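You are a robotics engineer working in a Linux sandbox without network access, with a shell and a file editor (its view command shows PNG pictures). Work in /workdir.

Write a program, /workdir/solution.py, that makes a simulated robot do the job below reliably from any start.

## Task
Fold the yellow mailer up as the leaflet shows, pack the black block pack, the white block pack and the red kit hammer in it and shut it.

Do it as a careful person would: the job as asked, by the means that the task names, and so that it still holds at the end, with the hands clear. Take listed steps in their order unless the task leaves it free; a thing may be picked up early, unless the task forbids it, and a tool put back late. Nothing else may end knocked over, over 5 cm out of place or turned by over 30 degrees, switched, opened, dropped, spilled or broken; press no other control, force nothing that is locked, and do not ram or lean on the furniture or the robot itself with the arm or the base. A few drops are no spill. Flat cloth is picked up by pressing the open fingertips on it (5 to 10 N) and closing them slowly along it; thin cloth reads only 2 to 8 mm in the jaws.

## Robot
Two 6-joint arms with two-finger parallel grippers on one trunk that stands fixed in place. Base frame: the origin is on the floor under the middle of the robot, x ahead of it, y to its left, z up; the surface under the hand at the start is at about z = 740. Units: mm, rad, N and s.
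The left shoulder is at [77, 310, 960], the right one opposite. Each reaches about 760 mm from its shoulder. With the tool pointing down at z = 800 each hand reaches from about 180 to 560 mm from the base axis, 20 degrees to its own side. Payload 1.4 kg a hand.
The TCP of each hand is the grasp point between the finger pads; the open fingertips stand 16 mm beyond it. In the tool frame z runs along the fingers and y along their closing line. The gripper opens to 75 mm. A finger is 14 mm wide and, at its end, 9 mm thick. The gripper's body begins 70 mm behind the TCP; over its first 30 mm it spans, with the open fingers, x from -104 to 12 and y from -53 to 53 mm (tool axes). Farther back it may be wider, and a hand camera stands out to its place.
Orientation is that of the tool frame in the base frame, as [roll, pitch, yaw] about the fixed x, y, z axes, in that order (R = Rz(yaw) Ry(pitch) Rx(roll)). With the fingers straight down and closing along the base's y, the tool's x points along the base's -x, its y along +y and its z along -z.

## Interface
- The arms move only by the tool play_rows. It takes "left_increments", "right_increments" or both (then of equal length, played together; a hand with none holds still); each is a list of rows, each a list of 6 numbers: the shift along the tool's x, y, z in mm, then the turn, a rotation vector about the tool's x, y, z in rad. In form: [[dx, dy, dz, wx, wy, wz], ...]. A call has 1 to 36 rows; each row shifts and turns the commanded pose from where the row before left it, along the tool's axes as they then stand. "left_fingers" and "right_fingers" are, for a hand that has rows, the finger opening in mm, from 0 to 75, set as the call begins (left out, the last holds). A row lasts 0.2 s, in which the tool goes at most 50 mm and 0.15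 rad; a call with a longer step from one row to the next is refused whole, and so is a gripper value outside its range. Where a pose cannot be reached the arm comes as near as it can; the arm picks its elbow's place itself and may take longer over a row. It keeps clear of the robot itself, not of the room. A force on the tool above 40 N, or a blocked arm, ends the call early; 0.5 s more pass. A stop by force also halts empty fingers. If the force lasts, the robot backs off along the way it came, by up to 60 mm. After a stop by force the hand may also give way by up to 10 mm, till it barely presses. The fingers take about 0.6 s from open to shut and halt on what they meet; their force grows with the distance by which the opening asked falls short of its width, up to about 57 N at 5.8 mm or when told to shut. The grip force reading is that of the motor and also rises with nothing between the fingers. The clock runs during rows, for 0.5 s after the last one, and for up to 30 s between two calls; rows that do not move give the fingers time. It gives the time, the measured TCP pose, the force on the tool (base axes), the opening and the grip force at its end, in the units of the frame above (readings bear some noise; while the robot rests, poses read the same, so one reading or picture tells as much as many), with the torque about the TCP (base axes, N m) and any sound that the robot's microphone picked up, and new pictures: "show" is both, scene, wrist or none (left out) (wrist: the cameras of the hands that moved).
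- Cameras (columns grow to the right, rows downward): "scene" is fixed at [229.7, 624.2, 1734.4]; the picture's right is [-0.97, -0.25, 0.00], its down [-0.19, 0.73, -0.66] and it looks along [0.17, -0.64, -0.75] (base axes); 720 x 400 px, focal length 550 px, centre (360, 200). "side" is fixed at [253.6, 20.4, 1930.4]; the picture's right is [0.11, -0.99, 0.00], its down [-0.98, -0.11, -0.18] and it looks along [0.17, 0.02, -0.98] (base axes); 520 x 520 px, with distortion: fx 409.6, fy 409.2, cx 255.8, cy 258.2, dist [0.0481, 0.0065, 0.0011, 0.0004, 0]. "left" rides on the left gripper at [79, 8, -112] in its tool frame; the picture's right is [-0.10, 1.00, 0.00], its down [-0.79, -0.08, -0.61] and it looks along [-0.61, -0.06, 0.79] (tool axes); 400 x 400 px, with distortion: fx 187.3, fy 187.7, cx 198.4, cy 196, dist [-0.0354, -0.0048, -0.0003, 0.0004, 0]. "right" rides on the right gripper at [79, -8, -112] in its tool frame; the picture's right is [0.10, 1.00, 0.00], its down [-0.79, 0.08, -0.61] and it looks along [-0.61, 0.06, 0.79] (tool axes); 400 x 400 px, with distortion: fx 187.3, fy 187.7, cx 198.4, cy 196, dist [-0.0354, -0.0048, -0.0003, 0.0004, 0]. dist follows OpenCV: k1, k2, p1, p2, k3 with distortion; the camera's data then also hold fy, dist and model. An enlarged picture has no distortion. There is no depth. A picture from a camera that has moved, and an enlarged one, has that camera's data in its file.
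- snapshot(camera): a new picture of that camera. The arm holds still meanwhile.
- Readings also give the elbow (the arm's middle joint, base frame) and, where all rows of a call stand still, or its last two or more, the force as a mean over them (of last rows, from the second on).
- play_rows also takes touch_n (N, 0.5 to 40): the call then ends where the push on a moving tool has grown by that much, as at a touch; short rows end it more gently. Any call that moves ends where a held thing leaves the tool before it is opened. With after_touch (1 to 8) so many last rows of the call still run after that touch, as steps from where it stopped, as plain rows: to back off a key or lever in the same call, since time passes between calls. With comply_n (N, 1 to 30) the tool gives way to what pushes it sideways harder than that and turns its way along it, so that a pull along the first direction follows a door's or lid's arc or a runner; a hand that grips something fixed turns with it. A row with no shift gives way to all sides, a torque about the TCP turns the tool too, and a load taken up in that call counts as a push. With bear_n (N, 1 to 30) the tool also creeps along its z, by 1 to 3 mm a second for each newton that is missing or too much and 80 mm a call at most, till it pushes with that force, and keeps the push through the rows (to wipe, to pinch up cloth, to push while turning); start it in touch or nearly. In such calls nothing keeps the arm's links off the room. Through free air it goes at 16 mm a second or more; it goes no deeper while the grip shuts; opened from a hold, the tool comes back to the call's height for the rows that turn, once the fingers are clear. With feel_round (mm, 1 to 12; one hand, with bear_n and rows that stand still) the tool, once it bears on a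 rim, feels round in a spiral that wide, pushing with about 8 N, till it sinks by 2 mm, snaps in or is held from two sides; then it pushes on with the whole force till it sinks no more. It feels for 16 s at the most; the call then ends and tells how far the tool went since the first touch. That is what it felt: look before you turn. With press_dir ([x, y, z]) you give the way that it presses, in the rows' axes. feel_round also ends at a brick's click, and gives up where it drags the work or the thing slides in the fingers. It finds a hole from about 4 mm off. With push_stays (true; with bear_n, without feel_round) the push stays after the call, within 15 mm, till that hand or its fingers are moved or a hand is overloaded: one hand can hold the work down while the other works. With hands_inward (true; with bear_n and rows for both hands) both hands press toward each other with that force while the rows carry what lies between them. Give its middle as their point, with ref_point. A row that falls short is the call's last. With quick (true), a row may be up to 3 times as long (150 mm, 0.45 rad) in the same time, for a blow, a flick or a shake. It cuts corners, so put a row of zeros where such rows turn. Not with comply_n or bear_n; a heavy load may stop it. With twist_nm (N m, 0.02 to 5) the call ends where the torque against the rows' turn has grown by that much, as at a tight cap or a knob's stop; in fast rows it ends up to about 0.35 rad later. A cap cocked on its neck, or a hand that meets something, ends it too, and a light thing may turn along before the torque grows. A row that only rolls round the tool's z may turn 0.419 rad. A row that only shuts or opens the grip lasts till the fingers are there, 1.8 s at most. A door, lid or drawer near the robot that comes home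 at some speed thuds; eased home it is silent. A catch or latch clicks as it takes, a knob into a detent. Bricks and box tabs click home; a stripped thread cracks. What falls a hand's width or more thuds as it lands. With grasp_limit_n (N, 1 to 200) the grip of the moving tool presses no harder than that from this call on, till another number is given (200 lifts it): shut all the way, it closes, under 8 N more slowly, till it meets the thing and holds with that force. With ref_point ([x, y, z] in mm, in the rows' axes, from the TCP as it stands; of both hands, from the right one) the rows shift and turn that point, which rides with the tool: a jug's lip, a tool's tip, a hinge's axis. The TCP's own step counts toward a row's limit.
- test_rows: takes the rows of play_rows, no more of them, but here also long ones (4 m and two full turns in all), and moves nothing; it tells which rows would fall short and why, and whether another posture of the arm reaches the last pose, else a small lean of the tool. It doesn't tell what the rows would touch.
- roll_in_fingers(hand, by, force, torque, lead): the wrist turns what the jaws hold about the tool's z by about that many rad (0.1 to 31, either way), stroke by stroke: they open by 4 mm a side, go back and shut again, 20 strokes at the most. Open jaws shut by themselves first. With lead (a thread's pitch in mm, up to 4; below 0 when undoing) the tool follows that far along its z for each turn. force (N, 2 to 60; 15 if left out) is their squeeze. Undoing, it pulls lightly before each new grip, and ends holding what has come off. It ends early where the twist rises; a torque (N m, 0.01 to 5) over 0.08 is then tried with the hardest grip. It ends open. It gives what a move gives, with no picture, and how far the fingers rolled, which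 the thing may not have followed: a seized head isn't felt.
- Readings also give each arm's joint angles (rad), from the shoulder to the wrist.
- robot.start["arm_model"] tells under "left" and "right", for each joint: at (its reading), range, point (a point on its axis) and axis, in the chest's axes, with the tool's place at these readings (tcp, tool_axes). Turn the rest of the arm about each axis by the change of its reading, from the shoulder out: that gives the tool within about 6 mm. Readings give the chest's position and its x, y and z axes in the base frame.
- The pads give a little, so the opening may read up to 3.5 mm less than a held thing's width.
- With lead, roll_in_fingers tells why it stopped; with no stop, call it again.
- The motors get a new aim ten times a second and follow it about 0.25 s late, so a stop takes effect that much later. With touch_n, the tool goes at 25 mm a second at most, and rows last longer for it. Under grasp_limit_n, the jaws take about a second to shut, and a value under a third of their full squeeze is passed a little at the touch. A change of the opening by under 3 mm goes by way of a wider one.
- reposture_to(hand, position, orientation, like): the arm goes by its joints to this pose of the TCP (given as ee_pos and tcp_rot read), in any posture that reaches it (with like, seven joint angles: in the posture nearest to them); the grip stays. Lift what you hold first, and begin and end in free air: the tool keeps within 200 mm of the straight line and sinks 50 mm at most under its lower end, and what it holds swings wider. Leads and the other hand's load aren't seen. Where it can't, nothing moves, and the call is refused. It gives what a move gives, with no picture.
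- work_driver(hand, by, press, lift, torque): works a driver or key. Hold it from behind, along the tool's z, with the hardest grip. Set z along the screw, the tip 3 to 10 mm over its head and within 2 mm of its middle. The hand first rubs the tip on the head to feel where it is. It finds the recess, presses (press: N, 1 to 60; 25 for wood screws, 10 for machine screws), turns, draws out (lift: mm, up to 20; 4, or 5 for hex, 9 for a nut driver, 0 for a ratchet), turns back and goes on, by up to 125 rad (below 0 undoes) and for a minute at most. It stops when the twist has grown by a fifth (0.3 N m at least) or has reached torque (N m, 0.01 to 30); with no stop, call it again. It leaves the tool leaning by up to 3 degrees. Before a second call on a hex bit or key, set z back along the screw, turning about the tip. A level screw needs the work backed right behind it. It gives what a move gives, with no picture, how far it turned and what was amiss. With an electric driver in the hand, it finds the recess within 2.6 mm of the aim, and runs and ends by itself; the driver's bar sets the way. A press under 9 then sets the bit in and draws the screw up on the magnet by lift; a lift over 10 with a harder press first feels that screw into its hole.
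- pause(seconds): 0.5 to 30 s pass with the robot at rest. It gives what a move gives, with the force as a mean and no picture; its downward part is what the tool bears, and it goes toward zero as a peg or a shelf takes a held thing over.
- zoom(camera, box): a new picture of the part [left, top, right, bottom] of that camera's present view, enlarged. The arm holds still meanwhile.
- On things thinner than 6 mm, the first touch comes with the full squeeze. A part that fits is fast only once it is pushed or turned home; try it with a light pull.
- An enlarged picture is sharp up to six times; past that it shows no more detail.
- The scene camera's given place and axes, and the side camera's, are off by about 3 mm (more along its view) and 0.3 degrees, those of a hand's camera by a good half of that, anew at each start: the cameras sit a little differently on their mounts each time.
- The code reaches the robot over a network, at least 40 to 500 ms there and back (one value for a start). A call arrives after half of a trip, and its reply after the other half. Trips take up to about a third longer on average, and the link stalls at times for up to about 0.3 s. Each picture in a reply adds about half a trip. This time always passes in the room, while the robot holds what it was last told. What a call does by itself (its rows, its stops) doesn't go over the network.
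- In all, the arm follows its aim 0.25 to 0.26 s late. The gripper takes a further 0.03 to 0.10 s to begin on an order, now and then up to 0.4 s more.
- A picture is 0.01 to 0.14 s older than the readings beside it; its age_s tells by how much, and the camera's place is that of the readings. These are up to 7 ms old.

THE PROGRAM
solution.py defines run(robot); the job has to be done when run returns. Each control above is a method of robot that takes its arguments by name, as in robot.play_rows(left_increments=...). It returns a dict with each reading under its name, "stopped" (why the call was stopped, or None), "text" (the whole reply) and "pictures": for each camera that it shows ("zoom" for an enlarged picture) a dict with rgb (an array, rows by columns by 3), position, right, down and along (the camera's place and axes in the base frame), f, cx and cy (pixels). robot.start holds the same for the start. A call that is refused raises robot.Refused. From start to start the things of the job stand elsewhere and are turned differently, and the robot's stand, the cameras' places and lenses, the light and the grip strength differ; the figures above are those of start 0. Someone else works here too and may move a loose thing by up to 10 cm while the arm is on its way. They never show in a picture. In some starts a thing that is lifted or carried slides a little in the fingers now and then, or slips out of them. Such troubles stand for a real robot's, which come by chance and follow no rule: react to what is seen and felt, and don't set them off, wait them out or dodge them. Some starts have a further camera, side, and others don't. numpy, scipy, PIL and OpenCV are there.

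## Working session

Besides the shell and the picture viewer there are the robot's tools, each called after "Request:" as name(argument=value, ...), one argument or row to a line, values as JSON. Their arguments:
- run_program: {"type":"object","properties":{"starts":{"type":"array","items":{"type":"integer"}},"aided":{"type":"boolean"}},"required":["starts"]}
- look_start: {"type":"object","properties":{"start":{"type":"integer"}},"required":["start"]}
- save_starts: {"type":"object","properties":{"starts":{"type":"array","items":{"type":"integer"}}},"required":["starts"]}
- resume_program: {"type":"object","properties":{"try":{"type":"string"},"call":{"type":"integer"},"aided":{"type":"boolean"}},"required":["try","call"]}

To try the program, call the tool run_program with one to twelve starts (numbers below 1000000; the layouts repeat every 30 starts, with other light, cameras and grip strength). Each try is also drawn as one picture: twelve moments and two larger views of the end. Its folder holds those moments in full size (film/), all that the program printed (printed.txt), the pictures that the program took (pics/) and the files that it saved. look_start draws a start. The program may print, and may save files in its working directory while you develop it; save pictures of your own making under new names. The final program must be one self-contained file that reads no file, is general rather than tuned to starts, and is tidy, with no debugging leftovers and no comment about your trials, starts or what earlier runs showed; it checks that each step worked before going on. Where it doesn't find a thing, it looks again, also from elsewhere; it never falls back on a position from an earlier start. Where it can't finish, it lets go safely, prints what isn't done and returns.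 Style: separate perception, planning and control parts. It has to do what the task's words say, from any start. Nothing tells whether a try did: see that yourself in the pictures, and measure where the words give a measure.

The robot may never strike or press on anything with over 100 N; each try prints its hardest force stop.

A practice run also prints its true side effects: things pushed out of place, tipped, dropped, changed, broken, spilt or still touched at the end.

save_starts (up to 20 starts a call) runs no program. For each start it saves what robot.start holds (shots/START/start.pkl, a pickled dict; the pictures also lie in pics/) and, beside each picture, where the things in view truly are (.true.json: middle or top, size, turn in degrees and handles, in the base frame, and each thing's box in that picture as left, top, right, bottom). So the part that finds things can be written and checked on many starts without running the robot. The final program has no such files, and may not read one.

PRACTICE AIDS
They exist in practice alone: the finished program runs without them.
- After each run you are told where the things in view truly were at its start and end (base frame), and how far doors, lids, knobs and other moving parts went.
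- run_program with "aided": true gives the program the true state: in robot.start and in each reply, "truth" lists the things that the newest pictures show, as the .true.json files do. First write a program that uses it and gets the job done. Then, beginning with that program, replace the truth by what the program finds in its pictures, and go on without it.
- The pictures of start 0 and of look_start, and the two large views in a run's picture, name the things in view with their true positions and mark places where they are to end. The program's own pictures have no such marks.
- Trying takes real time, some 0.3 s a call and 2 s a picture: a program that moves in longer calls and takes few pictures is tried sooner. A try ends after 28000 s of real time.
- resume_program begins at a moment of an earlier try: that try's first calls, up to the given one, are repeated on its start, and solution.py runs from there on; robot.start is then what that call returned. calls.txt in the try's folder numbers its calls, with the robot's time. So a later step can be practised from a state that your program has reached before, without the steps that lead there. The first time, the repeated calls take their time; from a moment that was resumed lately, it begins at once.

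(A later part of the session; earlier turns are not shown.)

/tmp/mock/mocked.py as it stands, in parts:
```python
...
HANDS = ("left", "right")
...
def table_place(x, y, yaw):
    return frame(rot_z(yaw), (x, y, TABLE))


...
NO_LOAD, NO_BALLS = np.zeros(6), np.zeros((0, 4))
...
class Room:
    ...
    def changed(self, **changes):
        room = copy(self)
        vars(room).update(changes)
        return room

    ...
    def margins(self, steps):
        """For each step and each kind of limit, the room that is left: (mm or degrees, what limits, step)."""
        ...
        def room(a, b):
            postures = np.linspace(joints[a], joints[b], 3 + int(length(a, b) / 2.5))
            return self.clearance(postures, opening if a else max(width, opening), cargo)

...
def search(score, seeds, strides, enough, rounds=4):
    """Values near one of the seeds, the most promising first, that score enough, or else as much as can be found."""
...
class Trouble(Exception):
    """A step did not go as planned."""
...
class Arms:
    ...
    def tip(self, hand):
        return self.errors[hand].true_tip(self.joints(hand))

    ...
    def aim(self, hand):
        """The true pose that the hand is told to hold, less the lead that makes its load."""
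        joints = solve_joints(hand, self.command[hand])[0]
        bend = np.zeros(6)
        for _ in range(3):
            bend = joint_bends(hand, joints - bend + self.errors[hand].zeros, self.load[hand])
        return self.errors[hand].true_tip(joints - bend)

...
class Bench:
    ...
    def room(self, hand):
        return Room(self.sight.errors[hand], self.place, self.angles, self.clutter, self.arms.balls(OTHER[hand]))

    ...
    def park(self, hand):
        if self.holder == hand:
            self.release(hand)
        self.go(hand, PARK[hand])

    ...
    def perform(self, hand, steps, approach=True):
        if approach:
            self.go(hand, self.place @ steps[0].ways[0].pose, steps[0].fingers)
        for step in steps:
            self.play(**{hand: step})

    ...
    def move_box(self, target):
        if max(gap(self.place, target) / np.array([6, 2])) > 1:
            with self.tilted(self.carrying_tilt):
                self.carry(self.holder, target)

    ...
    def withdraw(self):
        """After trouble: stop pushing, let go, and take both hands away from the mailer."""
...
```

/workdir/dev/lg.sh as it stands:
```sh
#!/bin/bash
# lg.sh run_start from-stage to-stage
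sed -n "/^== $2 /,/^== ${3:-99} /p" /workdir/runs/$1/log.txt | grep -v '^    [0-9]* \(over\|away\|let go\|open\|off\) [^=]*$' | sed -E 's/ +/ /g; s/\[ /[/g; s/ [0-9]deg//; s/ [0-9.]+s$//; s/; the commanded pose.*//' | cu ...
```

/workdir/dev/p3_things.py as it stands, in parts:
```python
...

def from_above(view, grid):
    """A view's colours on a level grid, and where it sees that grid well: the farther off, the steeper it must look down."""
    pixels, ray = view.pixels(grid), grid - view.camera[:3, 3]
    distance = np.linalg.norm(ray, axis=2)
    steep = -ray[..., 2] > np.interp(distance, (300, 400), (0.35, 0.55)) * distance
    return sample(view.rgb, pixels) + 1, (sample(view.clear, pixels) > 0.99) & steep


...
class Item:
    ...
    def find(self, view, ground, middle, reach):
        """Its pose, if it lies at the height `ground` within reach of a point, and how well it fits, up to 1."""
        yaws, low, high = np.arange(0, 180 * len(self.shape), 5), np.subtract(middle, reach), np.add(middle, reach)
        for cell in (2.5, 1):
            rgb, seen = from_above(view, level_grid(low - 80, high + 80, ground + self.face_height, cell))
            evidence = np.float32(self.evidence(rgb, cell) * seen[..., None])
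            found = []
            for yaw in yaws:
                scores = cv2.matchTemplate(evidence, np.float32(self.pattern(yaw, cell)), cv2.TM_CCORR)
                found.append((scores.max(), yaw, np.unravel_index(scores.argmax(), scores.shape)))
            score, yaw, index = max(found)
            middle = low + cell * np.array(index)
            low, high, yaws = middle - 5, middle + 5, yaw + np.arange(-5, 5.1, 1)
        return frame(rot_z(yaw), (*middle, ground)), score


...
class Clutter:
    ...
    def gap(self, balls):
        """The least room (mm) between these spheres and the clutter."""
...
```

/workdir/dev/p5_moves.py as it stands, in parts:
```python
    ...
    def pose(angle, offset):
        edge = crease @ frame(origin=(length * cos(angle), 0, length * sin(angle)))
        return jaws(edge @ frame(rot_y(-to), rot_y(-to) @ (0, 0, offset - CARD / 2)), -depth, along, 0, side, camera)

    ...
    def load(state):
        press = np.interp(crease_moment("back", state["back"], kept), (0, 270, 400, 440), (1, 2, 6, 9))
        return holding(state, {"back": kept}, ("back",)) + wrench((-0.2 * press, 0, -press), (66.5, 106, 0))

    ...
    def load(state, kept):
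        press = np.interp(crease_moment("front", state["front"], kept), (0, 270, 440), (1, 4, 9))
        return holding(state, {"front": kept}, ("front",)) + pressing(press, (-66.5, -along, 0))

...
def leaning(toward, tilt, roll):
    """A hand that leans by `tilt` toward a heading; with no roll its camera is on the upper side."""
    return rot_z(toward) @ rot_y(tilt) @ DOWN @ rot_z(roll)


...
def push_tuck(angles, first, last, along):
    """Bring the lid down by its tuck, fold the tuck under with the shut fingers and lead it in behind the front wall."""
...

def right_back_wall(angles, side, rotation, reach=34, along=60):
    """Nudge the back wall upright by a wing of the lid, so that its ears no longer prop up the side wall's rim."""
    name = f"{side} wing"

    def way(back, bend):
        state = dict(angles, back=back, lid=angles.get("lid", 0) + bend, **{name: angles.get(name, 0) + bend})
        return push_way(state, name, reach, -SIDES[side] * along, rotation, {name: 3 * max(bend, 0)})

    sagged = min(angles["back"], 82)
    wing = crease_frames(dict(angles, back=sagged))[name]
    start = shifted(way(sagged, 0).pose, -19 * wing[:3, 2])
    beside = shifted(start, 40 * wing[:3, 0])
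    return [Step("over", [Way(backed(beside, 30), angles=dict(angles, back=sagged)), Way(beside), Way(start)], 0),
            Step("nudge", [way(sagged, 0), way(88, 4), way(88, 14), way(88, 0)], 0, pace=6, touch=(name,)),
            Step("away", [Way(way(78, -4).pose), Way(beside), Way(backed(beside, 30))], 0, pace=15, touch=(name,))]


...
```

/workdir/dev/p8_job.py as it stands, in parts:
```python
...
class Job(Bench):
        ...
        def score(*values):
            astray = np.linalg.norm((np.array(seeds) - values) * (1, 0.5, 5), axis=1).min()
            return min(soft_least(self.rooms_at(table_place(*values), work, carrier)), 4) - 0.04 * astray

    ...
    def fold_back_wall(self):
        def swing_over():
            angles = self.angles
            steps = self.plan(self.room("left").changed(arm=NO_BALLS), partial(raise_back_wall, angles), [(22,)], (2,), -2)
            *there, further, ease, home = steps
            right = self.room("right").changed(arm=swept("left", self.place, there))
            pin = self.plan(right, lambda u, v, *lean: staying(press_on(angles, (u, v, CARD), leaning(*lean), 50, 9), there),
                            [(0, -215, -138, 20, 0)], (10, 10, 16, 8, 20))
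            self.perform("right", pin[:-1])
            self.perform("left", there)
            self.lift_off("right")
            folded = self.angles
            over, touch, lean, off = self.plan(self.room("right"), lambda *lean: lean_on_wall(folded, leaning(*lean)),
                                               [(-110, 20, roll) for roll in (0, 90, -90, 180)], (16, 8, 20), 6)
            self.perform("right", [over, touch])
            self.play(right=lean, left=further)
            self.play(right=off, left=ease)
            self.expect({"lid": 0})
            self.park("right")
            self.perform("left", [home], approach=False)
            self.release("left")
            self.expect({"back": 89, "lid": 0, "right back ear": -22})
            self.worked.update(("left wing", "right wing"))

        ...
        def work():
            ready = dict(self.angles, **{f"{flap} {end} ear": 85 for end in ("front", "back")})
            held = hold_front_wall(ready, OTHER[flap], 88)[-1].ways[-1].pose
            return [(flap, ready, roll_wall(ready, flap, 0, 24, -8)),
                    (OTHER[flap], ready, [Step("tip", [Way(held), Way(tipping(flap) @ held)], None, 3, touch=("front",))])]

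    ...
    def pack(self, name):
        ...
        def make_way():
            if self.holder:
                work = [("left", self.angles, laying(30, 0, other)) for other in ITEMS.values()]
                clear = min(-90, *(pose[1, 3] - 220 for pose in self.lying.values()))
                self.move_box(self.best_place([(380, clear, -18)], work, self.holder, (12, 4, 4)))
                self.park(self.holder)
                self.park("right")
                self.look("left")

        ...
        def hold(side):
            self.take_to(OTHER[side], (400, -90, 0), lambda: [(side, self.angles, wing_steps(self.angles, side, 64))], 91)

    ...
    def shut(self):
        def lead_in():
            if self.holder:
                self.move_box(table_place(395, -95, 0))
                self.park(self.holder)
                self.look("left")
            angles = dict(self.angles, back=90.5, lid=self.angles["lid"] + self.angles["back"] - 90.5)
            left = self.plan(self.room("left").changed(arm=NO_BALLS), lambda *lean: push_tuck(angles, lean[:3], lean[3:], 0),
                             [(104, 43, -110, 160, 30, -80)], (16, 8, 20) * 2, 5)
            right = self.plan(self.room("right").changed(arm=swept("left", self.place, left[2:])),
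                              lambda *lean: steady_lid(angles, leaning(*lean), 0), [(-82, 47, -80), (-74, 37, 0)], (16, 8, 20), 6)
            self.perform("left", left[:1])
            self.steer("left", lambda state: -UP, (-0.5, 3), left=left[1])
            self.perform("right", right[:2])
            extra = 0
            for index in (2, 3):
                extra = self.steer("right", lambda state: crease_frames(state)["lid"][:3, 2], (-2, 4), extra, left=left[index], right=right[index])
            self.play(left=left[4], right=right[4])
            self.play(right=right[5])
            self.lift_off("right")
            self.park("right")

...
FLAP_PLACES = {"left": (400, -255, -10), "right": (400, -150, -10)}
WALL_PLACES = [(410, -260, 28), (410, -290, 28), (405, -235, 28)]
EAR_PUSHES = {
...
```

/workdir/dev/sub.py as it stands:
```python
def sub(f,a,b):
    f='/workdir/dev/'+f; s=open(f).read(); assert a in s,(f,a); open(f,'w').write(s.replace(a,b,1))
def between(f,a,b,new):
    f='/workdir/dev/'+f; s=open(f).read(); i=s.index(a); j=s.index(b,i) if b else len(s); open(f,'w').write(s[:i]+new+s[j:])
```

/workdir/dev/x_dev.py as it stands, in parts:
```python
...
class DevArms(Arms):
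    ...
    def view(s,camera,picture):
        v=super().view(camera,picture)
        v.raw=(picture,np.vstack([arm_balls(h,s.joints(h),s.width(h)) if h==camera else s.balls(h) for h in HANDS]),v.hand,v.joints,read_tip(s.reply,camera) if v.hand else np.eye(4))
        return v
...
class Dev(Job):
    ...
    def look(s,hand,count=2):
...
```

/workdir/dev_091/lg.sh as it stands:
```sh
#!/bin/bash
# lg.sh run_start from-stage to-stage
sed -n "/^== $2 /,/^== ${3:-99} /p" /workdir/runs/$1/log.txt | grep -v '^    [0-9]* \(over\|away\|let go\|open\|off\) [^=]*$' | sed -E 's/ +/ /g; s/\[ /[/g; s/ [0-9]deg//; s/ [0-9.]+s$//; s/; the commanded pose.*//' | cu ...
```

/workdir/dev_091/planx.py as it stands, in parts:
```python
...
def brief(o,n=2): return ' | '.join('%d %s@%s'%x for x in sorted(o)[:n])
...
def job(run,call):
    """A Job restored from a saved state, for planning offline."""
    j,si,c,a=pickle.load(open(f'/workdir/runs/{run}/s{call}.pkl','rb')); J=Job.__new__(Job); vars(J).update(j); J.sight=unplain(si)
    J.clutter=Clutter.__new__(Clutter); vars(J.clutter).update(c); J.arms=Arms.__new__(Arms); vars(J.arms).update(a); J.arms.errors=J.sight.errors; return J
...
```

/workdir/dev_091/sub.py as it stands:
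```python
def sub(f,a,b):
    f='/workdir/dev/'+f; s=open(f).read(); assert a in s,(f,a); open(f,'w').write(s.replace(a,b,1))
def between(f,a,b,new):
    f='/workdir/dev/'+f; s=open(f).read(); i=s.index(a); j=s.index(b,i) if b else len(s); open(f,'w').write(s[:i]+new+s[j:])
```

```bash
cd /workdir/dev; cat p4_room.py; sed -n 1,94p p1_card.py
```

```text
# ---------------------------------------------------------------- planning: room for the arms

NO_LOAD, NO_BALLS = np.zeros(6), np.zeros((0, 4))
PAST_FINGERS = unit((-0.27, 0, 0.96))
MOST_BEND = 13
FINGER_COUNT, HAND_COUNT = 2 * len(FINGER_BALLS), len(hand_balls(0))
SHOULDERS = np.array([(65, y, z, 75) for y in (-300, 300) for z in (900, 930, 960, 990)])
PLATE_MIDDLE, PLATE_HALF = np.array([47, 0, 822]), np.array([123, 425, 43])


class Way:
    """A pose of the fingertips, the load that the hand puts on there, and the creases' angles then."""

    def __init__(self, pose, load=NO_LOAD, angles=None):
        self.pose, self.load, self.angles = pose, load, angles


class Step:
    """One stretch of a hand's work, in the mailer's frame.

    `fingers` is the opening asked for and `width` the one expected; `touch` names what the fingers may meet.
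    After the step the opening has to lie within `holds`, and the hand within `slack` of its aim; then it waits for `hold` seconds."""

    def __init__(self, name, ways, fingers=None, width=None, grip=None, pace=10, touch=(), rows=1, hold=0, holds=None, slack=45):
        self.name, self.ways, self.fingers, self.grip = name, ways, fingers, grip
        self.width = fingers if width is None else width
        self.pace, self.touch, self.rows, self.hold, self.holds, self.slack = pace, touch, rows, hold, holds, slack


def card_gap(balls, states, touch=()):
    """The least room (mm) between spheres in the mailer's frame and the card or the table, and what sets it.

    `balls` has one set of spheres for each of the card's `states`."""
    frames = [crease_frames(angles) for angles in states]
    gaps = {"table": balls[..., 2]}
    for name, panel in PANELS.items():
        poses = np.array([f[name] for f in frames])
        gaps[name] = panel.distance((balls[..., :3] - poses[:, None, :3, 3]) @ poses[:, :3, :3])
    allowance = 11 * (np.arange(balls.shape[1]) < FINGER_COUNT)
    return min(((d - balls[..., 3] + allowance * (name in touch)).min(), name) for name, d in gaps.items())


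def body_gap(balls):
    """The least room (mm) between a hand's spheres and the robot's plate or shoulders."""
    outside = np.maximum(abs(balls[..., :3] - PLATE_MIDDLE) - PLATE_HALF, 0)
    return min((np.linalg.norm(outside, axis=-1) - balls[..., 3]).min() - 10, ball_gap(balls, SHOULDERS))


def station(hand, swing, radius, height, tilt):
    """A pose in free air, with the arm swung toward the robot's middle and the fingers leaning outward."""
    out = SIGN[hand]
    return frame(rot_z(-out * swing) @ rot_y(-tilt) @ DOWN, (60 + radius * cos(swing), out * (300 - radius * sin(swing)), height))


class Room:
    """What one arm has to keep clear of: the card, the robot, the clutter, the other arm and the things to pack."""

    def __init__(self, errors, place, angles, clutter, arm=NO_BALLS, things=NO_BALLS):
        self.hand, self.errors, self.place, self.angles = errors.hand, errors, place, angles
        self.clutter, self.arm, self.things = clutter, arm, things

    def changed(self, **changes):
        room = copy(self)
        vars(room).update(changes)
        return room

    def gaps(self, balls, states, touch=()):
        gaps = [(body_gap(balls[:, :HAND_COUNT]), "the robot"),
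                card_gap(moved_balls(inverse(self.place), balls), states, touch)]
        if self.clutter:
            gaps.append((self.clutter.gap(balls[:, FINGER_COUNT * ("clutter" in touch):]), "clutter"))
        if len(self.arm):
            gaps.append((ball_gap(balls, self.arm) - 15, "the other arm"))
        if len(self.things):
            gaps.append((ball_gap(balls, self.things), "a thing"))
        return gaps

    def reach(self, poses, loads=NO_LOAD):
        """The room left to the arm's limits, both where it truly is and where it is told to be."""
        told = forward(self.hand, self.errors.motor_joints(poses, loads))
        return np.minimum(reach_margin(self.hand, poses), reach_margin(self.hand, told))

    def margins(self, steps):
        """For each step and each kind of limit, the room that is left: (mm or degrees, what limits, step)."""
        found, angles = [], self.angles
        for step in steps:
            states = []
            for way in step.ways:
                angles = way.angles or angles
                states.append(angles)
            poses = self.place @ np.array([way.pose for way in step.ways])
            loads = np.array([move_wrench(self.place, way.load) for way in step.ways])
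            joints = solve_joints(self.hand, poses)[0]
            gaps = [(self.reach(poses, loads).min(), "reach"),
                    (2.5 * (MOST_BEND - abs(joint_bends(self.hand, joints, loads)).max()), "the arm's softness"),
                    *self.gaps(arm_balls(self.hand, joints, step.width), states, step.touch)]
            found += [(room, what, step.name) for room, what in gaps]
        return found

    def score(self, steps):
        return soft_least([room for room, *_ in self.margins(steps)])

    def clearance(self, joints, opening, cargo=NO_BALLS):
        """The least room (mm) around the arm in any of these postures, with `cargo` riding on the hand."""
        balls = np.concatenate([arm_balls(self.hand, joints, opening), moved_balls(forward(self.hand, joints), cargo)], 1)
        return min(self.gaps(balls, [self.angles]))[0]

    def sliding(self, target, grip, tilt):
        """The room left to the card, and to the hand that holds it at `grip`, on the way to another place."""
        places = np.array([blend(self.place, target, share) @ tilt for share in np.linspace(0.2, 1, 5)])
        card = edge_points(panel_poses(np.eye(4), self.angles))[::3]
        rooms = [self.clutter.gap(moved_balls(places, np.c_[card, np.zeros(len(card))]))]
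        if grip is not None:
            rooms += [self.reach(places @ grip).min(), body_gap(moved_balls(places @ grip, hand_balls(0)))]
        return min(rooms)

    def way_out(self, pose, opening):
        """Poses on the clearest short way from between the card's panels."""
        ways = [[shifted(pose, share * 65 * unit(up * UP - back * pose[:3, 2] + out * aside)) for share in (0.3, 0.6, 1)]
                for aside in [unit((pose - self.place)[:3, 3] * (1, 1, 0))]
                for up, back, out in ((0, 1, 0), (1, 0, 0), (1, 1, 0), (0, 1, 1), (0.2, 0, 1))]
        return max(ways, key=lambda way: min(self.reach(np.array(way)).min(), 15)
                   + sum(min(self.clearance(solve_joints(self.hand, pose[None])[0], opening), 10) for pose in way))

    def route(self, start, end, width, opening, cargo=NO_BALLS):
        """Stations on a short and clear way between two poses, with the joints going straight from one to the next.

        The fingers go from `width` to `opening` on the first leg."""
        def near(pose):
            raised = forward(self.hand, solve_joints(self.hand, pose)[0] - np.outer((7, 18), np.eye(6)[1]))
            return [pose, backed(pose, 50), *(shifted(pose, (x, 0, z)) for x, z in ((0, 50), (50, 60), (0, 110), (20, 180))), *raised]

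        high = [station(self.hand, swing, *rest) for swing in (0, 35, 65) for rest in ((250, 1010, 10), (330, 1090, 30), (380, 940, 25))]
        poses, last = np.array(near(start) + near(end) + high), 8
        joints, usable = solve_joints(self.hand, poses)[0], self.reach(poses) > 4
        usable[[0, last]] = True

        def length(a, b):
            return abs((joints[a] - joints[b]) * (1, 1, 1, 0.6, 0.6, 0.4)).max()

        @lru_cache(None)
        def room(a, b):
            postures = np.linspace(joints[a], joints[b], 3 + int(length(a, b) / 2.5))
            return self.clearance(postures, opening if a else max(width, opening), cargo)

        paths = {tuple(dict.fromkeys((0, a, b, c, last)))
                 for a in range(last) for b in (0, *range(2 * last, len(poses))) for c in range(last, 2 * last)}
        paths = sorted((path for path in paths if usable[list(path)].all() and path[-1] == last),
                       key=lambda path: sum(length(a, b) + 3 for a, b in zip(path, path[1:])))
        for wanted in (22, 12, 5, -4, -10):
            for path in paths:
                if all((b == last or room(b, b) >= wanted) and room(a, b) > min(wanted, room(a, a) - 2, room(b, b) - 2)
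                       for a, b in zip(path, path[1:])):
                    return poses[list(path[1:])]
        return None


def viewpoints(room, mount, target, scatter, distances, count, steep=0.45):
    """Up to `count` free poses from which the hand's camera sees the surroundings of a point past its fingers."""
    random, tries = np.random.default_rng(0), 25 * count
    tilts = np.c_[random.uniform(0, 360, tries), 66 * random.random(tries) ** 0.7, random.uniform(0, 360, tries)]
    poses = np.tile(np.eye(4), (tries, 1, 1))
    poses[:, :3, :3] = Rotation.from_euler("ZYZ", tilts, degrees=True).as_matrix() @ DOWN
    sight_line = mount[:3, 3] + np.outer(random.uniform(*distances, tries), PAST_FINGERS)
    poses[:, :3, 3] = target + random.uniform(-1, 1, (tries, 3)) * scatter - np.einsum("nij,nj->ni", poses[:, :3, :3], sight_line)
    ray = (poses @ mount)[:, :3, 3] - target
    poses = poses[ray[:, 2] > steep * np.linalg.norm(ray, axis=1)]
    free = (pose for pose in poses[room.reach(poses) > 12] if room.clearance(solve_joints(room.hand, pose[None])[0], 75) > 35)
    return list(islice(free, count))


def information(room, mount, pose):
    """What a picture from this pose would tell about the mailer's place and creases, and how many edge points it has."""
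    camera, poses = pose @ mount, panel_poses(room.place, room.angles)
    contours = Contours(poses, camera[:3, 3])
    rays = apply(inverse(camera), contours.points)
    arms = np.vstack([arm_balls(room.hand, solve_joints(room.hand, pose)[0], 75), room.arm])
    shown = (abs(rays[:, :2]).max(1) < rays[:, 2]) & ~hidden_by(arms, camera, rays)
    slopes = edge_slopes(contours, hinge_twists(room.place, poses))
    weights = shown * np.where(contours.free, 1, 0.3) / (3 * (0.5 + (rays[:, 2] / 370) ** 2))
    return slopes.T * weights @ slopes, shown.sum()


def telling_views(room, mount, start, variance, count):
    """The poses whose pictures, together, leave least doubt about the mailer."""
    top = edge_points(panel_poses(room.place, room.angles))[:, 2].max()
    target = (*room.place[:2, 3], 0.7 * TABLE + 0.3 * top)
    choices = [(pose, information(room, mount, pose)[0]) for pose in viewpoints(room, mount, target, (50, 70, 30), (230, 400), 45)]
    known, chosen = np.linalg.inv(variance), [start]
    enough = np.r_[0.3, 0.3, 0.3, 0.15, 0.15, 0.15, np.full(len(CREASES), 0.8)] ** 2

    def cost(choice):
        travel = abs(np.subtract(*solve_joints(room.hand, np.array([choice[0], chosen[-1]]))[0])).max()
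        return np.log(np.diag(np.linalg.inv(known + choice[1])) + enough).sum() + travel / 150

    while choices and len(chosen) <= count:
        pose, gained = min(choices, key=cost)
        choices = [choice for choice in choices if gap(choice[0] @ mount, pose @ mount)[0] > 100]
        known = known + gained
        chosen.append(pose)
    return chosen[1:]


def overhead_view(room, mount, start, target):
    """A pose, not far from the present one, from which the camera looks down on a point as steeply as it can."""
    def cost(pose):
        travel = abs(np.subtract(*solve_joints(room.hand, np.array([pose, start]))[0])).max()
        return travel / 1500 - unit((pose @ mount)[:3, 3] - target)[2]

    for steep in (0.93, 0.8, 0.62):
        poses = viewpoints(room, mount, target, (15, 15, 0), (210, 300), 50, steep)
        if poses:
            return min(poses, key=cost)
    return None


def varied_views(room, mount, count):
    """Poses that see the flat blank from postures as unlike as can be, in an order that makes short moves."""
    poses = [pose for pose in viewpoints(room, mount, apply(room.place, (40, 0, 0)), (110, 140, 0), (210, 390), 110)
             if information(room, mount, pose)[1] > 75]
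    joints = solve_joints(room.hand, np.array(poses))[0]
    apart = cdist(*[joints * (1, 1, 1, 1, 1, 0.5)] * 2)
    chosen = [apart.sum(1).argmin()]
    while len(chosen) < min(count, len(poses)):
        chosen.append(apart[chosen].min(0).argmax())
    order = [chosen.pop(0)]
    while chosen:
        order.append(chosen.pop(apart[order[-1], chosen].argmin()))
    return [poses[index] for index in order]


def swept(hand, place, steps):
    """Spheres that cover all the room that an arm takes in these steps."""
    parts = []
    for step in steps:
        poses = place @ np.array([way.pose for way in step.ways[::-3]])
        parts.append(arm_balls(hand, solve_joints(hand, poses)[0], step.width).reshape(-1, 4))
    return np.vstack(parts)


def staying(steps, work):
    """These steps, and a last one in which the hand stays where it is while another's work moves the card."""
    states = [way.angles for step in work for way in step.ways if way.angles][::-2]
    last = steps[-1]
    return steps + [Step("stay", [Way(last.ways[-1].pose, angles=a) for a in states], None, last.width, touch=last.touch)]


def climb(score, seed, best, strides, enough, rounds):
    """Raise a score by changing one value at a time, by no more than four of its strides in all."""
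    values, strides, most = seed, np.array(strides, float), 4.01 * np.array(strides)
    for _ in range(rounds):
        for _ in range(6):
            before = best
            for change in np.diag(strides)[strides > 0]:
                for sign in (1, -1):
                    while best < enough:
                        tried = tuple(values + sign * change)
                        result = score(*tried) if (abs(np.subtract(tried, seed)) <= most).all() else -np.inf
                        if result <= best + 0.01:
                            break
                        best, values = result, tried
            if best < before + 0.1:
                break
        strides /= 2
    return best, values


def search(score, seeds, strides, enough, rounds=4):
    """Values near one of the seeds, the most promising first, that score enough, or else as much as can be found."""
    found = []
    for first, seed in sorted(((score(*seed), tuple(seed)) for seed in seeds), reverse=True)[:3]:
        found.append(climb(score, seed, first, strides, enough, rounds))
        if max(found)[0] > enough - 4:
            break
    return max(found)[::-1]


def soft_least(values, width=2.0):
    """A little under the least of the values; it rises when any of the lowest does."""
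    values = np.array(values)
    return values.min() - width * np.log(np.exp((values.min() - values) / width).sum())


# ---------------------------------------------------------------- the mailer's shape
# Mailer frame: origin on the table under the floor's middle, x toward the lid, y to the left.

TABLE = 740.0
CARD = 2.8
SIDES = {"left": 1, "right": -1}


def table_place(x, y, yaw):
    return frame(rot_z(yaw), (x, y, TABLE))


def on_table(pose):
    return table_place(*pose[:2, 3], heading(pose))


class Panel:
    """A flat piece of the blank. Its own frame sits on its crease: x points away from the crease, z is up."""

    def __init__(self, parent, crease, outward, outline):
        self.parent = parent
        along = np.array([*outward, 0.0])
        self.flat = frame(np.array([along, np.cross(UP, along), UP]).T, (*crease, CARD / 2))
        corners = apply(inverse(self.flat), [(*p, CARD / 2) for p in outline])
        edges = np.roll(corners, -1, 0) - corners
        self.corners = corners if np.cross(corners, edges)[:, 2].sum() > 0 else corners[::-1]
        edges = np.roll(self.corners, -1, 0) - self.corners
        self.normals = np.cross(edges, UP) / np.linalg.norm(edges, axis=1)[:, None]
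        self.offsets = (self.normals * self.corners).sum(1)
        self.length = self.corners[:, 0].max()
        self.stiffness = 0.0274 * np.ptp(self.corners[abs(self.corners[:, 0]) < 1, 1]) if parent else 0

    def distance(self, points):
        """Distance from the card's surface of points given in the panel's frame."""
        outside = np.maximum((points @ self.normals.T - self.offsets).max(-1), 0)
        return np.hypot(outside, np.maximum(abs(points[..., 2]) - CARD / 2, 0))


def _panels():
    def both(half):
        return half + [(u, -v) for u, v in half[::-1]]

    panels = {
        "floor": Panel(None, (0, 0), (1, 0), both([(-66.5, 108), (66.5, 108)])),
        "front": Panel("floor", (-66.5, 0), (-1, 0), both([(-66.5, 106), (-137.7, 106)])),
        "back": Panel("floor", (66.5, 0), (1, 0), both([(66.5, 105.5), (137.5, 105.5)])),
        "lid": Panel("back", (137.5, 0), (1, 0), both([(137.5, 98), (267.3, 98)])),
        "tuck": Panel("lid", (267.3, 0), (1, 0),
                      both([(267.3, 92.7), (310, 92.7), (319, 91), (326, 86), (330.7, 79), (332.5, 70)])),
    }
    ear = [(135.5, 106), (133, 143), (119.5, 167.5), (74, 167.5), (69.7, 163.5), (69.7, 106)]
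    wing = [(142, 98), (142, 104), (144.5, 113), (152.5, 128), (171, 145), (194.5, 159), (239, 159), (260, 98)]
    for side, s in SIDES.items():
        def add(name, parent, crease, outline):
            panels[f"{side} {name}"] = Panel(parent, (crease[0], s * crease[1]), (0, s), [(u, s * v) for u, v in outline])

        add("front ear", "front", (-66.5, 106), [(-u, v) for u, v in ear])
        add("back ear", "back", (66.5, 106), ear)
        add("wing", "lid", (137.5, 98), wing)
        add("outer", "floor", (0, 108), [(-68.2, 108), (-68.2, 180.2), (68.2, 180.2), (68.2, 108)])
        add("top", f"{side} outer", (0, 180.2), [(-64, 180.2), (-64, 186), (64, 186), (64, 180.2)])
        add("inner", f"{side} top", (0, 186), [(-64, 186), (-61, 255.3), (61, 255.3), (64, 186)])
    return panels


PANELS = _panels()


@lru_cache(4000)
def _crease_frames(angles):
    frames = {}
    for (name, panel), angle in zip(PANELS.items(), angles):
        base = frames[panel.parent] @ inverse(PANELS[panel.parent].flat) if panel.parent else np.eye(4)
        c, s = cos(angle), sin(angle)
        frames[name] = base @ panel.flat @ frame([[c, 0, -s], [0, 1, 0], [s, 0, c]])
    return frames


def crease_frames(angles):
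    """Every panel's frame in the mailer frame, for crease angles in degrees (flat where none is given)."""
    return _crease_frames(tuple(angles.get(name, 0) for name in PANELS))


def set_angle(most, held=False):
    """The angle that a crease keeps after it was folded this far; it keeps more if it was held there for a while."""
    return max(0.0, (0.654 if held else 0.557) * most - 7)


def crease_moment(name, angle, kept=0.0):
    """The moment (N mm) that holds a crease at this angle, if it has kept the angle `kept` so far."""
    elastic = max(12.6, 7 + 0.443 * abs(angle))
    return PANELS[name].stiffness * np.clip(angle - kept, -elastic, elastic)
```

```bash
cd /workdir/dev; cat > /tmp/e.py <<'E'
import sys; sys.path.insert(0,'/workdir/dev')
from sub import *
sub('p3_things.py','''def from_above(view, grid):
    """A view's colours on a level grid, and where it sees that grid well: the farther off, the steeper it must look down."""
    pixels, ray = view.pixels(grid), grid - view.camera[:3, 3]
    distance = np.linalg.norm(ray, axis=2)
    steep = -ray[..., 2] > np.interp(distance, (300, 400), (0.35, 0.55)) * distance
''','''def from_above(view, grid, nearby=0.55):
    """A view's colours on a level grid, and where it looks down on that grid steeply enough; `nearby` is the slope needed close by."""
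    pixels, ray = view.pixels(grid), grid - view.camera[:3, 3]
    distance = np.linalg.norm(ray, axis=2)
    steep = -ray[..., 2] > np.interp(distance, (300, 400), (nearby, 0.55)) * distance
''')
sub('p3_things.py','ground + self.face_height, cell))','ground + self.face_height, cell), 0.35)')
E
python3 /tmp/e.py; cat > /tmp/w.py <<'E'
exec(open('/workdir/dev/planx.py').read())
def pl(room,make,seeds,strides,enough):
    v,b=search(lambda *v:room.score(make(*v)),seeds,strides,enough); print(np.round(v),brief(room.margins(make(*v)),3)); return make(*v)
for run,call in (('092_start4',251),('092_start4',277),('092_start4',321)):
    J=job(run,call); print(J.angles['back'],J.angles['left wing'])
    pl(J.room('left'),lambda a,b,c: right_back_wall(J.angles,'left',leaning(a,b,c)),[(90,43,70),(98,80,80)],(16,8,20),3)
for run,call in (('092_start0',587),('092_start13',434),('091_start10',514)):
    J=job(run,call); print(J.angles['back'],J.angles['lid'],J.angles['tuck'])
    angles=dict(J.angles,back=90.5,lid=J.angles['lid']+J.angles['back']-90.5)
    left=pl(J.room("left").changed(arm=NO_BALLS), lambda *lean: push_tuck(angles, lean[:3], lean[3:], 0),[(104, 43, -110, 160, 30, -80)], (16, 8, 20) * 2, 5)
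    for st in left[:3]:
        print(st.name,[(tuple(np.round(w.pose[[0,2],3]).astype(int).tolist()),tuple(np.round(w.load[[0,2]],1).tolist())) for w in st.ways[::2]])
    for h in HANDS:
        for sd in (32,50,65): pl(J.room(h).changed(arm=NO_BALLS),partial(hold_front_wall,J.angles,h,91),[(sd,)],(3,),5)
E
OMP_NUM_THREADS=1 python3 /tmp/w.py
```

```text
76.05264737869219 -22.563775683744694
[158.  77. 112.] -4 left wing@over | 6 left wing@nudge | 7 left wing@away
76.87926618278192 -21.697947412845966
[158.  77. 120.] -3 left wing@over | 6 left wing@nudge | 7 left wing@away
71.85439683114234 -25.69760119585832
[118.  80.  80.] -3 left wing@over | 5 left wing@nudge | 8 left wing@away
85.82302364828637 -6.473141466423723 62.723871939826914
[ 104   43 -110  160   30  -80] 8 front@away | 8 tuck@lower | 10 lid@enter
over [((86, 269), (0.0, 0.0))]
lower [((77, 223), (0.0, 0.0)), ((56, 220), (0.0, -1.1)), ((34, 215), (0.0, -2.0)), ((11, 207), (0.0, -2.7)), ((-11, 195), (0.0, -3.2)), ((-31, 179), (0.0, -3.2)), ((-49, 159), (0.0, -3.2))]
fold [((-49, 159), (1.3, -2.3)), ((-53, 149), (2.2, -2.8)), ((-56, 138), (3.4, -3.0)), ((-58, 129), (4.6, -2.9)), ((-56, 122), (5.9, -2.5)), ((-53, 116), (7.2, -1.7))]
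[32] 10 front@swing | 10 front@close | 14 left inner@down
[41.] 7 left top@swing | 8 left top@close | 8 left top@down
[71.] -9 left outer@down | -9 left outer@close | -9 left outer@swing
[38.] 9 tuck@swing | 9 right inner@close | 9 right inner@down
[38.] 9 tuck@swing | 9 right inner@close | 9 right inner@down
[69.] -9 right outer@swing | -9 right outer@close | -9 right outer@down
84.83990111103893 -4.562396650170599 63.222640286171924
[ 104   43 -110  160   30  -80] 8 front@away | 9 tuck@lower | 10 tuck@fold
over [((83, 269), (0.0, 0.0))]
lower [((75, 223), (0.0, 0.0)), ((54, 220), (0.0, -1.1)), ((32, 214), (0.0, -2.0)), ((9, 206), (0.0, -2.6)), ((-12, 194), (0.0, -3.2)), ((-32, 179), (0.0, -3.2)), ((-49, 159), (0.1, -3.2))]
fold [((-49, 159), (1.3, -2.3)), ((-53, 148), (2.3, -2.8)), ((-56, 138), (3.4, -3.0)), ((-58, 129), (4.6, -2.9)), ((-56, 122), (5.9, -2.5)), ((-53, 116), (7.1, -1.7))]
[32] 10 front@swing | 10 front@close | 15 left inner@down
[41.] 7 left top@swing | 7 left inner@close | 8 left top@down
[70.] -10 left outer@down | -10 left outer@close | -10 left outer@swing
[38.] 8 tuck@swing | 9 right inner@close | 9 right inner@down
[38.] 8 tuck@swing | 9 right inner@close | 9 right inner@down
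[69.] -9 right outer@swing | -9 right outer@close | -9 right outer@down
90.81272057111005 41.901581191527555 75.45399207257606
[ 104   43 -110  160   30  -80] 9 front@away | 9 tuck@lower | 10 the robot@away
over [((-56, 207), (0.0, 0.0))]
lower [((-49, 160), (0.0, 0.0)), ((-51, 152), (0.0, -0.1)), ((-56, 141), (0.1, -0.5))]
fold [((-56, 141), (1.9, -1.9)), ((-59, 131), (2.9, -2.1)), ((-57, 125), (4.0, -2.0)), ((-55, 119), (5.1, -1.7))]
[32.] -15 tuck@swing | -14 left wing@down | -13 left wing@close
[49.] -14 tuck@swing | -12 tuck@close | -12 tuck@down
[67.] -15 clutter@swing | -15 clutter@close | -15 clutter@down
[32.] -15 tuck@swing | -14 right wing@down | -13 tuck@close
[49.] -14 tuck@swing | -12 right wing@close | -12 right wing@down
[68.] -11 right wing@down | -9 right outer@swing | -9 right outer@close
```

```bash
cd /workdir/dev; cat > /tmp/e.py <<'E'
import sys; sys.path.insert(0,'/workdir/dev')
from sub import *
sub('p5_moves.py','def right_back_wall(angles, side, rotation, reach=34, along=60):','def right_back_wall(angles, side, rotation, along=60):')
sub('p5_moves.py','''    name = f"{side} wing"

    def way(back, bend):''','''    name = f"{side} wing"
    reach = np.interp(angles[name], (-20, -5), (50, 34))

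    def way(back, bend):''')
sub('p8_job.py','''            if self.holder:
                self.move_box(table_place(395, -95, 0))
                self.park(self.holder)
                self.look("left")
''','''            if self.holder or self.angles["lid"] < 15 and gap(self.place, LID_PLACE) > (12, 0):
                self.hold(self.holder or "right", 91)
                self.move_box(LID_PLACE)
                self.park(self.holder)
                self.look("left")
''')
sub('p8_job.py','''WALL_PLACES = [''','''LID_PLACE = table_place(395, -95, 0)
WALL_PLACES = [''')
sub('p8_job.py','''            self.perform("right", right[:2])
            extra = 0''','''            if (self.arms.aim("left") - self.arms.tip("left"))[2, 3] > 9:
                raise Trouble("the fingers have slid off the tuck")
            self.perform("right", right[:2])
            extra = 0''')
E
python3 /tmp/e.py; sed -i 's/for run,call in ((.092_start0.*/for run,call in ():/' /tmp/w.py; OMP_NUM_THREADS=1 python3 /tmp/w.py; ls ../runs/092_start0/s5[0-9][0-9].pkl ../runs/092_start13/s4[0-4]*.pkl; cat mk.sh
```

```text
76.05264737869219 -22.563775683744694
[114.  92.  78.] 1 left wing@over | 6 left wing@nudge | 9 reach@away
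76.87926618278192 -21.697947412845966
[106.  84.  70.] 4 left wing@over | 6 left wing@nudge | 7 reach@away
71.85439683114234 -25.69760119585832
[114.  92.  72.] 0 left wing@over | 5 reach@away | 5 reach@over
../runs/092_start0/s512.pkl
../runs/092_start0/s514.pkl
../runs/092_start0/s527.pkl
../runs/092_start0/s537.pkl
../runs/092_start0/s553.pkl
../runs/092_start0/s567.pkl
../runs/092_start0/s577.pkl
../runs/092_start0/s587.pkl
../runs/092_start13/s400.pkl
../runs/092_start13/s414.pkl
../runs/092_start13/s424.pkl
../runs/092_start13/s434.pkl
#!/bin/bash
cd /workdir; cat dev/p[0-9]_*.py dev/x_dev.py - > solution.py
```

```bash
cd /workdir/dev; ./mk.sh <<'E'
def run(robot):
    d=Dev(robot); d.verbose=2; d.load('092_start13/s434'); d.work(12,12); d.withdraw()
E
tail -3 ../runs/092_start13/calls.txt | cut -c1-100; sed -n '434,436p' ../runs/092_start13/calls.txt | cut -c1-100
```

```text
554 1468.9 s play_rows
555 1469.0 s snapshot
556 1473.8 s play_rows
434 1105.8 s snapshot
435 1113.7 s play_rows
436 1115.3 s play_rows
```

Request:
resume_program(
  try="092_start13",
  call=434,
  aided=true,
)

```text
start 13: the program ran to its end; ended at 1382 s after 55 calls; force stops 0; side effects: none; picture: runs/093_start13/film.png
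truly, at the start (base frame, mm): yellow mailer middle [380.0, -107.0, 741.0], turned -61.0 degrees; black block pack middle [530.0, 251.0, 756.0], turned 83.0 degrees; yellow mailer inside top [384.0, -105.0, 743.0], turned -61.0 degrees; white block pack middle [445.0, 253.0, 756.0], turned 87.0 degrees; red kit hammer middle [317.0, 256.0, 756.0], turned 178.0 degrees; yellow mailer left front ear middle [226.0, -39.0, 741.0], turned to -0.0 degrees (shut 90.0, open 0.0); yellow mailer left outer wall middle [309.0, 18.0, 741.0], turned to 0.0 degrees (shut 90.0, open 0.0); yellow mailer left wall top middle [290.0, 52.0, 741.0], turned to 0.0 degrees (shut 90.0, open 0.0); yellow mailer front wall middle [292.0, -157.0, 741.0], turned to 0.0 degrees (shut 90.0, open 0.0); yellow mailer left inner wall middle [271.0, 85.0, 741.0], turned to 0.0 degrees (shut 90.0, open 0.0); yellow mailer left back ear middle [402.0, 60.0, 741.0], turned to 0.0 degrees (shut 90.0, open 0.0); order board middle [405.0, 254.0, 744.0], turned 88.0 degrees; yellow mailer back wall middle [469.0, -57.0, 741.0], turned to -0.0 degrees (shut 90.0, open 0.0); black two-by-four brick middle [370.0, 429.0, 746.0], turned -88.0 degrees; yellow mailer right front ear middle [359.0, -274.0, 741.0], turned to -0.0 degrees (shut 90.0, open 0.0); black two-by-four brick middle [324.0, 464.0, 746.0], turned 88.0 degrees
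truly, at the end (base frame, mm): yellow mailer middle [390.0, -128.0, 741.0], turned -59.0 degrees; black block pack middle [368.0, -134.0, 751.0], turned 161.0 degrees; yellow mailer inside top [393.0, -126.0, 743.0], turned -59.0 degrees; white block pack middle [391.0, -65.0, 751.0], turned 162.0 degrees; red kit hammer middle [380.0, -103.0, 768.0], turned 72.0 degrees; black two-by-four brick middle [370.0, 429.0, 746.0], turned -88.0 degrees; black two-by-four brick middle [324.0, 464.0, 746.0], turned 88.0 degrees; black two-by-four brick middle [274.0, 462.0, 746.0], turned -90.0 degrees; folded yellow t-shirt middle [370.0, -655.0, 771.0], turned -89.0 degrees; order board middle [405.0, 252.0, 744.0], turned 89.0 degrees; black two-by-four brick middle [376.0, 495.0, 746.0], turned 86.0 degrees; folded yellow t-shirt middle [380.0, -651.0, 750.0], turned -91.0 degrees; black two-by-six brick middle [324.0, 541.0, 746.0], turned -91.0 degrees; black two-by-six brick middle [274.0, 538.0, 746.0], turned 92.0 degrees; yellow two-by-two brick middle [373.0, 553.0, 746.0], turned 95.0 degrees; yellow mailer right front ear middle [372.0, -296.0, 742.0], turned to 0.1 degrees (shut 90.0, open 0.0)
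truly, parts that move: yellow mailer left front ear turns from 90 (shut) to 0 (open) degrees: -0 at the start, -0 to 0.2 on the way, 0.2 at the end; yellow mailer left outer wall turns from 90 (shut) to 0 (open) degrees: 0 at the start, 0 to 0 on the way, 0 at the end; yellow mailer left wall top turns from 90 (shut) to 0 (open) degrees: 0 at the start, 0 to 0 on the way, 0 at the end; yellow mailer front wall turns from 90 (shut) to 0 (open) degrees: 0 at the start, 0 to 0.1 on the way, 0.1 at the end; yellow mailer left inner wall turns from 90 (shut) to 0 (open) degrees: 0 at the start, 0 to 0 on the way, -0 at the end; yellow mailer left back ear turns from 90 (shut) to 0 (open) degrees: 0 at the start, 0 to 0.2 on the way, 0.2 at the end; yellow mailer back wall turns from 90 (shut) to 0 (open) degrees: -0 at the start, -0 to -0 on the way, 0 at the end; yellow mailer right front ear turns from 90 (shut) to 0 (open) degrees: -0 at the start, -0 to 0.2 on the way, 0.1 at the end
Trouble: the fingers have slid off the tuck
```

```bash
cd /workdir/dev; ./lg.sh 093_start13 12 13 | head -70; cat ../runs/093_start13/printed.txt | head; head -5 ../runs/093_start13/calls.txt
```

```text
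== 12 shutting the lid call 434 t1105 cpu0
 plan l [104 43 -110 160 30 -80] 8 front@away | 9 tuck@lower
 plan r [-82 47 -80] 10 lid@sink | 11 lid@enter
 436 over l [83 -1 236] err [0 -1 2] w 0.1 B=0 L=-0 lbe=0 lw=0 lo=0 rbe=0 rw=0 ro=0 rt=0 M(-5,-31,32.4)
 437 lower l [50 3 207] err [-4 3 -13] w 0.1 F=0 lt=0
 438 lower l [12 6 191] err [-8 6 -20] w 0.1 lfe=0
 439 lower l [-21 8 170] err [-9 8 -24] w 0.1 li=-0
 440 lower l [-50 7 153] err [-9 7 -16] w 0.1 rfe=0
 441 lower l [-57 7 144] err [-9 7 -15] w 0.1 
 442 lower l [-57 7 144] err [-9 7 -15] w 0.1 
442 TROUBLE the fingers have slid off the tuck
 MOVED 444 black block pack [396.0, -134.0, 752.0] [368.0, -134.0, 751.0]
 MOVED 444 white block pack [398.0, -61.0, 752.0] [391.0, -65.0, 751.0]
 MOVED 444 red kit hammer [399.0, -101.0, 768.0] [380.0, -103.0, 768.0]
465 t1214 look l (390,-89,-9.4) 0.85 x3 d(18,33,-41.2) F=88[0] B=85[0] L=16[-0] T=77[0] lfe=90[0] lbe=90[0] lw=93[0] lo=90[0] lt=84[0] li=96[-0] rfe=9
 MOVED 475 black two-by-six brick [274.0, 538.0, 746.0] [324.0, 541.0, 746.0]
488 t1348 look r (366,-91,-79.7) 0.85 x3 d(-4,43,-111.6) F=88[0] B=85[0] lfe=90[0] lbe=90[0] lo=90[0] lt=84[0] li=96[-0] rfe=90[0] rbe=90[0] ro=91[0] 
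FAILED Trouble('the mailer cannot be made out') ^^^^^^^^^^^^^^^^^^^^^^^^^^^^^^^^^^^^^^
 File "solution.py", line 2105, in achieve
 self.recover(trouble, hand)
 ~~~~~~~~~~~~^^^^^^^^^^^^^^^
 File "solution.py", line 2591, in recover
 log(s.arms.n,'TROUBLE',trouble); s.zoom(); super().recover(trouble,hand)
 ~~~~~~~~~~~~~~~^^^^^^^^^^^^^^
 File "solution.py", line 2116, in recover
 self.look(OTHER[hand], 3)
 ~~~~~~~~~^^^^^^^^^^^^^^^^
 File "solution.py", line 2583, in look
 try: super().look(hand,count)
 ~~~~~~~~~~~~^^^^^^^^^^^^
 File "solution.py", line 2067, in look
 raise Trouble("the mailer cannot be made out")
<run_path>.Trouble: the mailer cannot be made out

Trouble: the fingers have slid off the tuck
1 2.2 s play_rows
2 2.3 s snapshot
3 4.5 s play_rows
4 4.6 s snapshot
5 6.2 s play_rows
```

View /workdir/runs/093_start13/film.png

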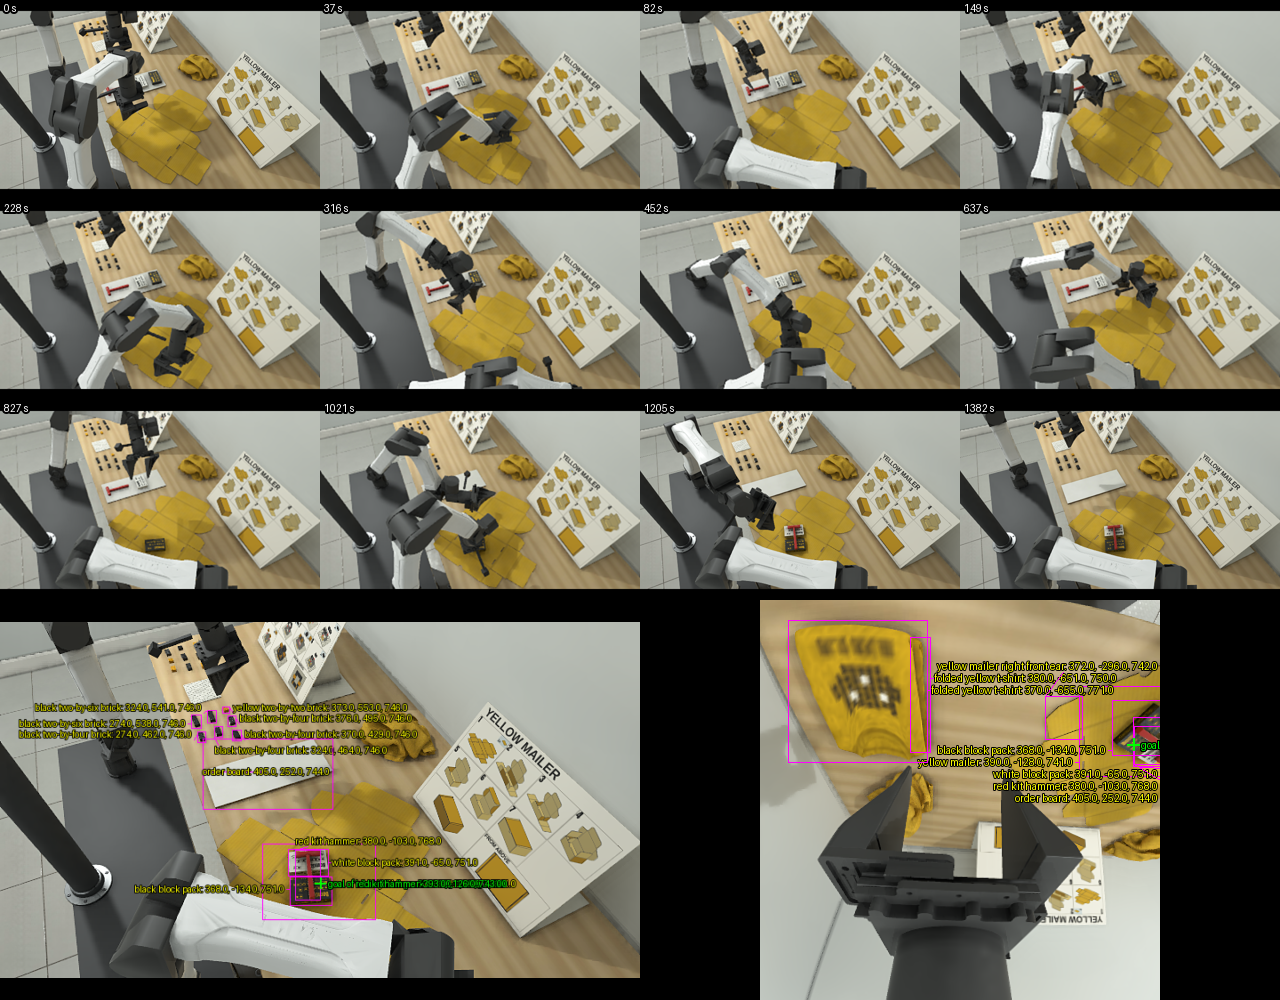

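```bash
cd /workdir/runs; for d in $(ls -d 0[6-9]* | tail -62); do [ -f $d/log.txt ] && echo "$d $(stat -c %y $d/log.txt | cut -c12-16) $(grep -m1 '^==' $d/log.txt | cut -c1-60) .. $(grep '^==' $d/log.txt | tail -1 | cut -c1-40)"; done | grep -v '^09[12]'
```

```text
072_start0 14:29  .. 
073_start0 14:36  .. 
074_start0 14:42  .. 
075_start0 14:48  .. 
076_start0 14:52  .. 
077_start0 14:59  .. 
078_start0 15:08  .. 
079_start0 15:12  .. 
080_start0 15:17  .. 
081_start0 15:20  .. 
082_start0 15:25  .. 
083_start0 15:29  .. 
084_start0 15:34  .. 
085_start0 15:36  .. 
085_start3 15:36  .. 
087_start0 17:09  .. 
087_start11 17:09  .. 
087_start7 17:09  .. 
087_start8 17:09  .. 
088_start0 17:13 == 0 finding the mailer call 0 t0 cpu0 .. == end call 64 t119 cpu9
088_start11 17:13 == 0 finding the mailer call 0 t0 cpu0 .. == end call 64 t136 cpu9
088_start7 17:12 == 0 finding the mailer call 0 t0 cpu0 .. == end call 64 t113 cpu11
088_start8 17:12 == 0 finding the mailer call 0 t0 cpu0 .. == end call 63 t107 cpu10
089_start0 17:50 == 0 finding the mailer call 0 t0 cpu0 .. == 6 rolling the left wall into its slot
089_start10 17:31 == 0 finding the mailer call 0 t0 cpu0 .. == 2 folding up the front wall call 154 
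089_start16 17:28 == 0 finding the mailer call 0 t0 cpu0 .. == 1 bringing the blank into reach call 
089_start3 17:57 == 0 finding the mailer call 0 t0 cpu0 .. == end call 461 t1127 cpu80
090_start0 19:25 == 0 finding the mailer call 0 t0 cpu0 .. == 6 rolling the left wall into its slot
090_start1 19:23 == 0 finding the mailer call 0 t0 cpu0 .. == 6 rolling the left wall into its slot
090_start11 19:45 == 0 finding the mailer call 0 t0 cpu0 .. == 6 rolling the left wall into its slot
090_start13 19:25 == 0 finding the mailer call 0 t0 cpu0 .. == 6 rolling the left wall into its slot
090_start2 19:18 == 0 finding the mailer call 0 t0 cpu0 .. == 7 rolling the right wall into its slo
090_start4 19:28 == 0 finding the mailer call 0 t0 cpu0 .. == 6 rolling the left wall into its slot
090_start5 19:28 == 0 finding the mailer call 0 t0 cpu0 .. == 6 rolling the left wall into its slot
090_start6 19:30 == 0 finding the mailer call 0 t0 cpu0 .. == end call 531 t1278 cpu137
090_start7 19:29 == 0 finding the mailer call 0 t0 cpu0 .. == 6 rolling the left wall into its slot
090_start8 19:17 == 0 finding the mailer call 0 t0 cpu0 .. == 5 folding the left ears in call 214 t
093_start13 23:41 == 12 shutting the lid call 434 t1105 cpu0 .. == 12 shutting the lid call 434 t1105 cp
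```

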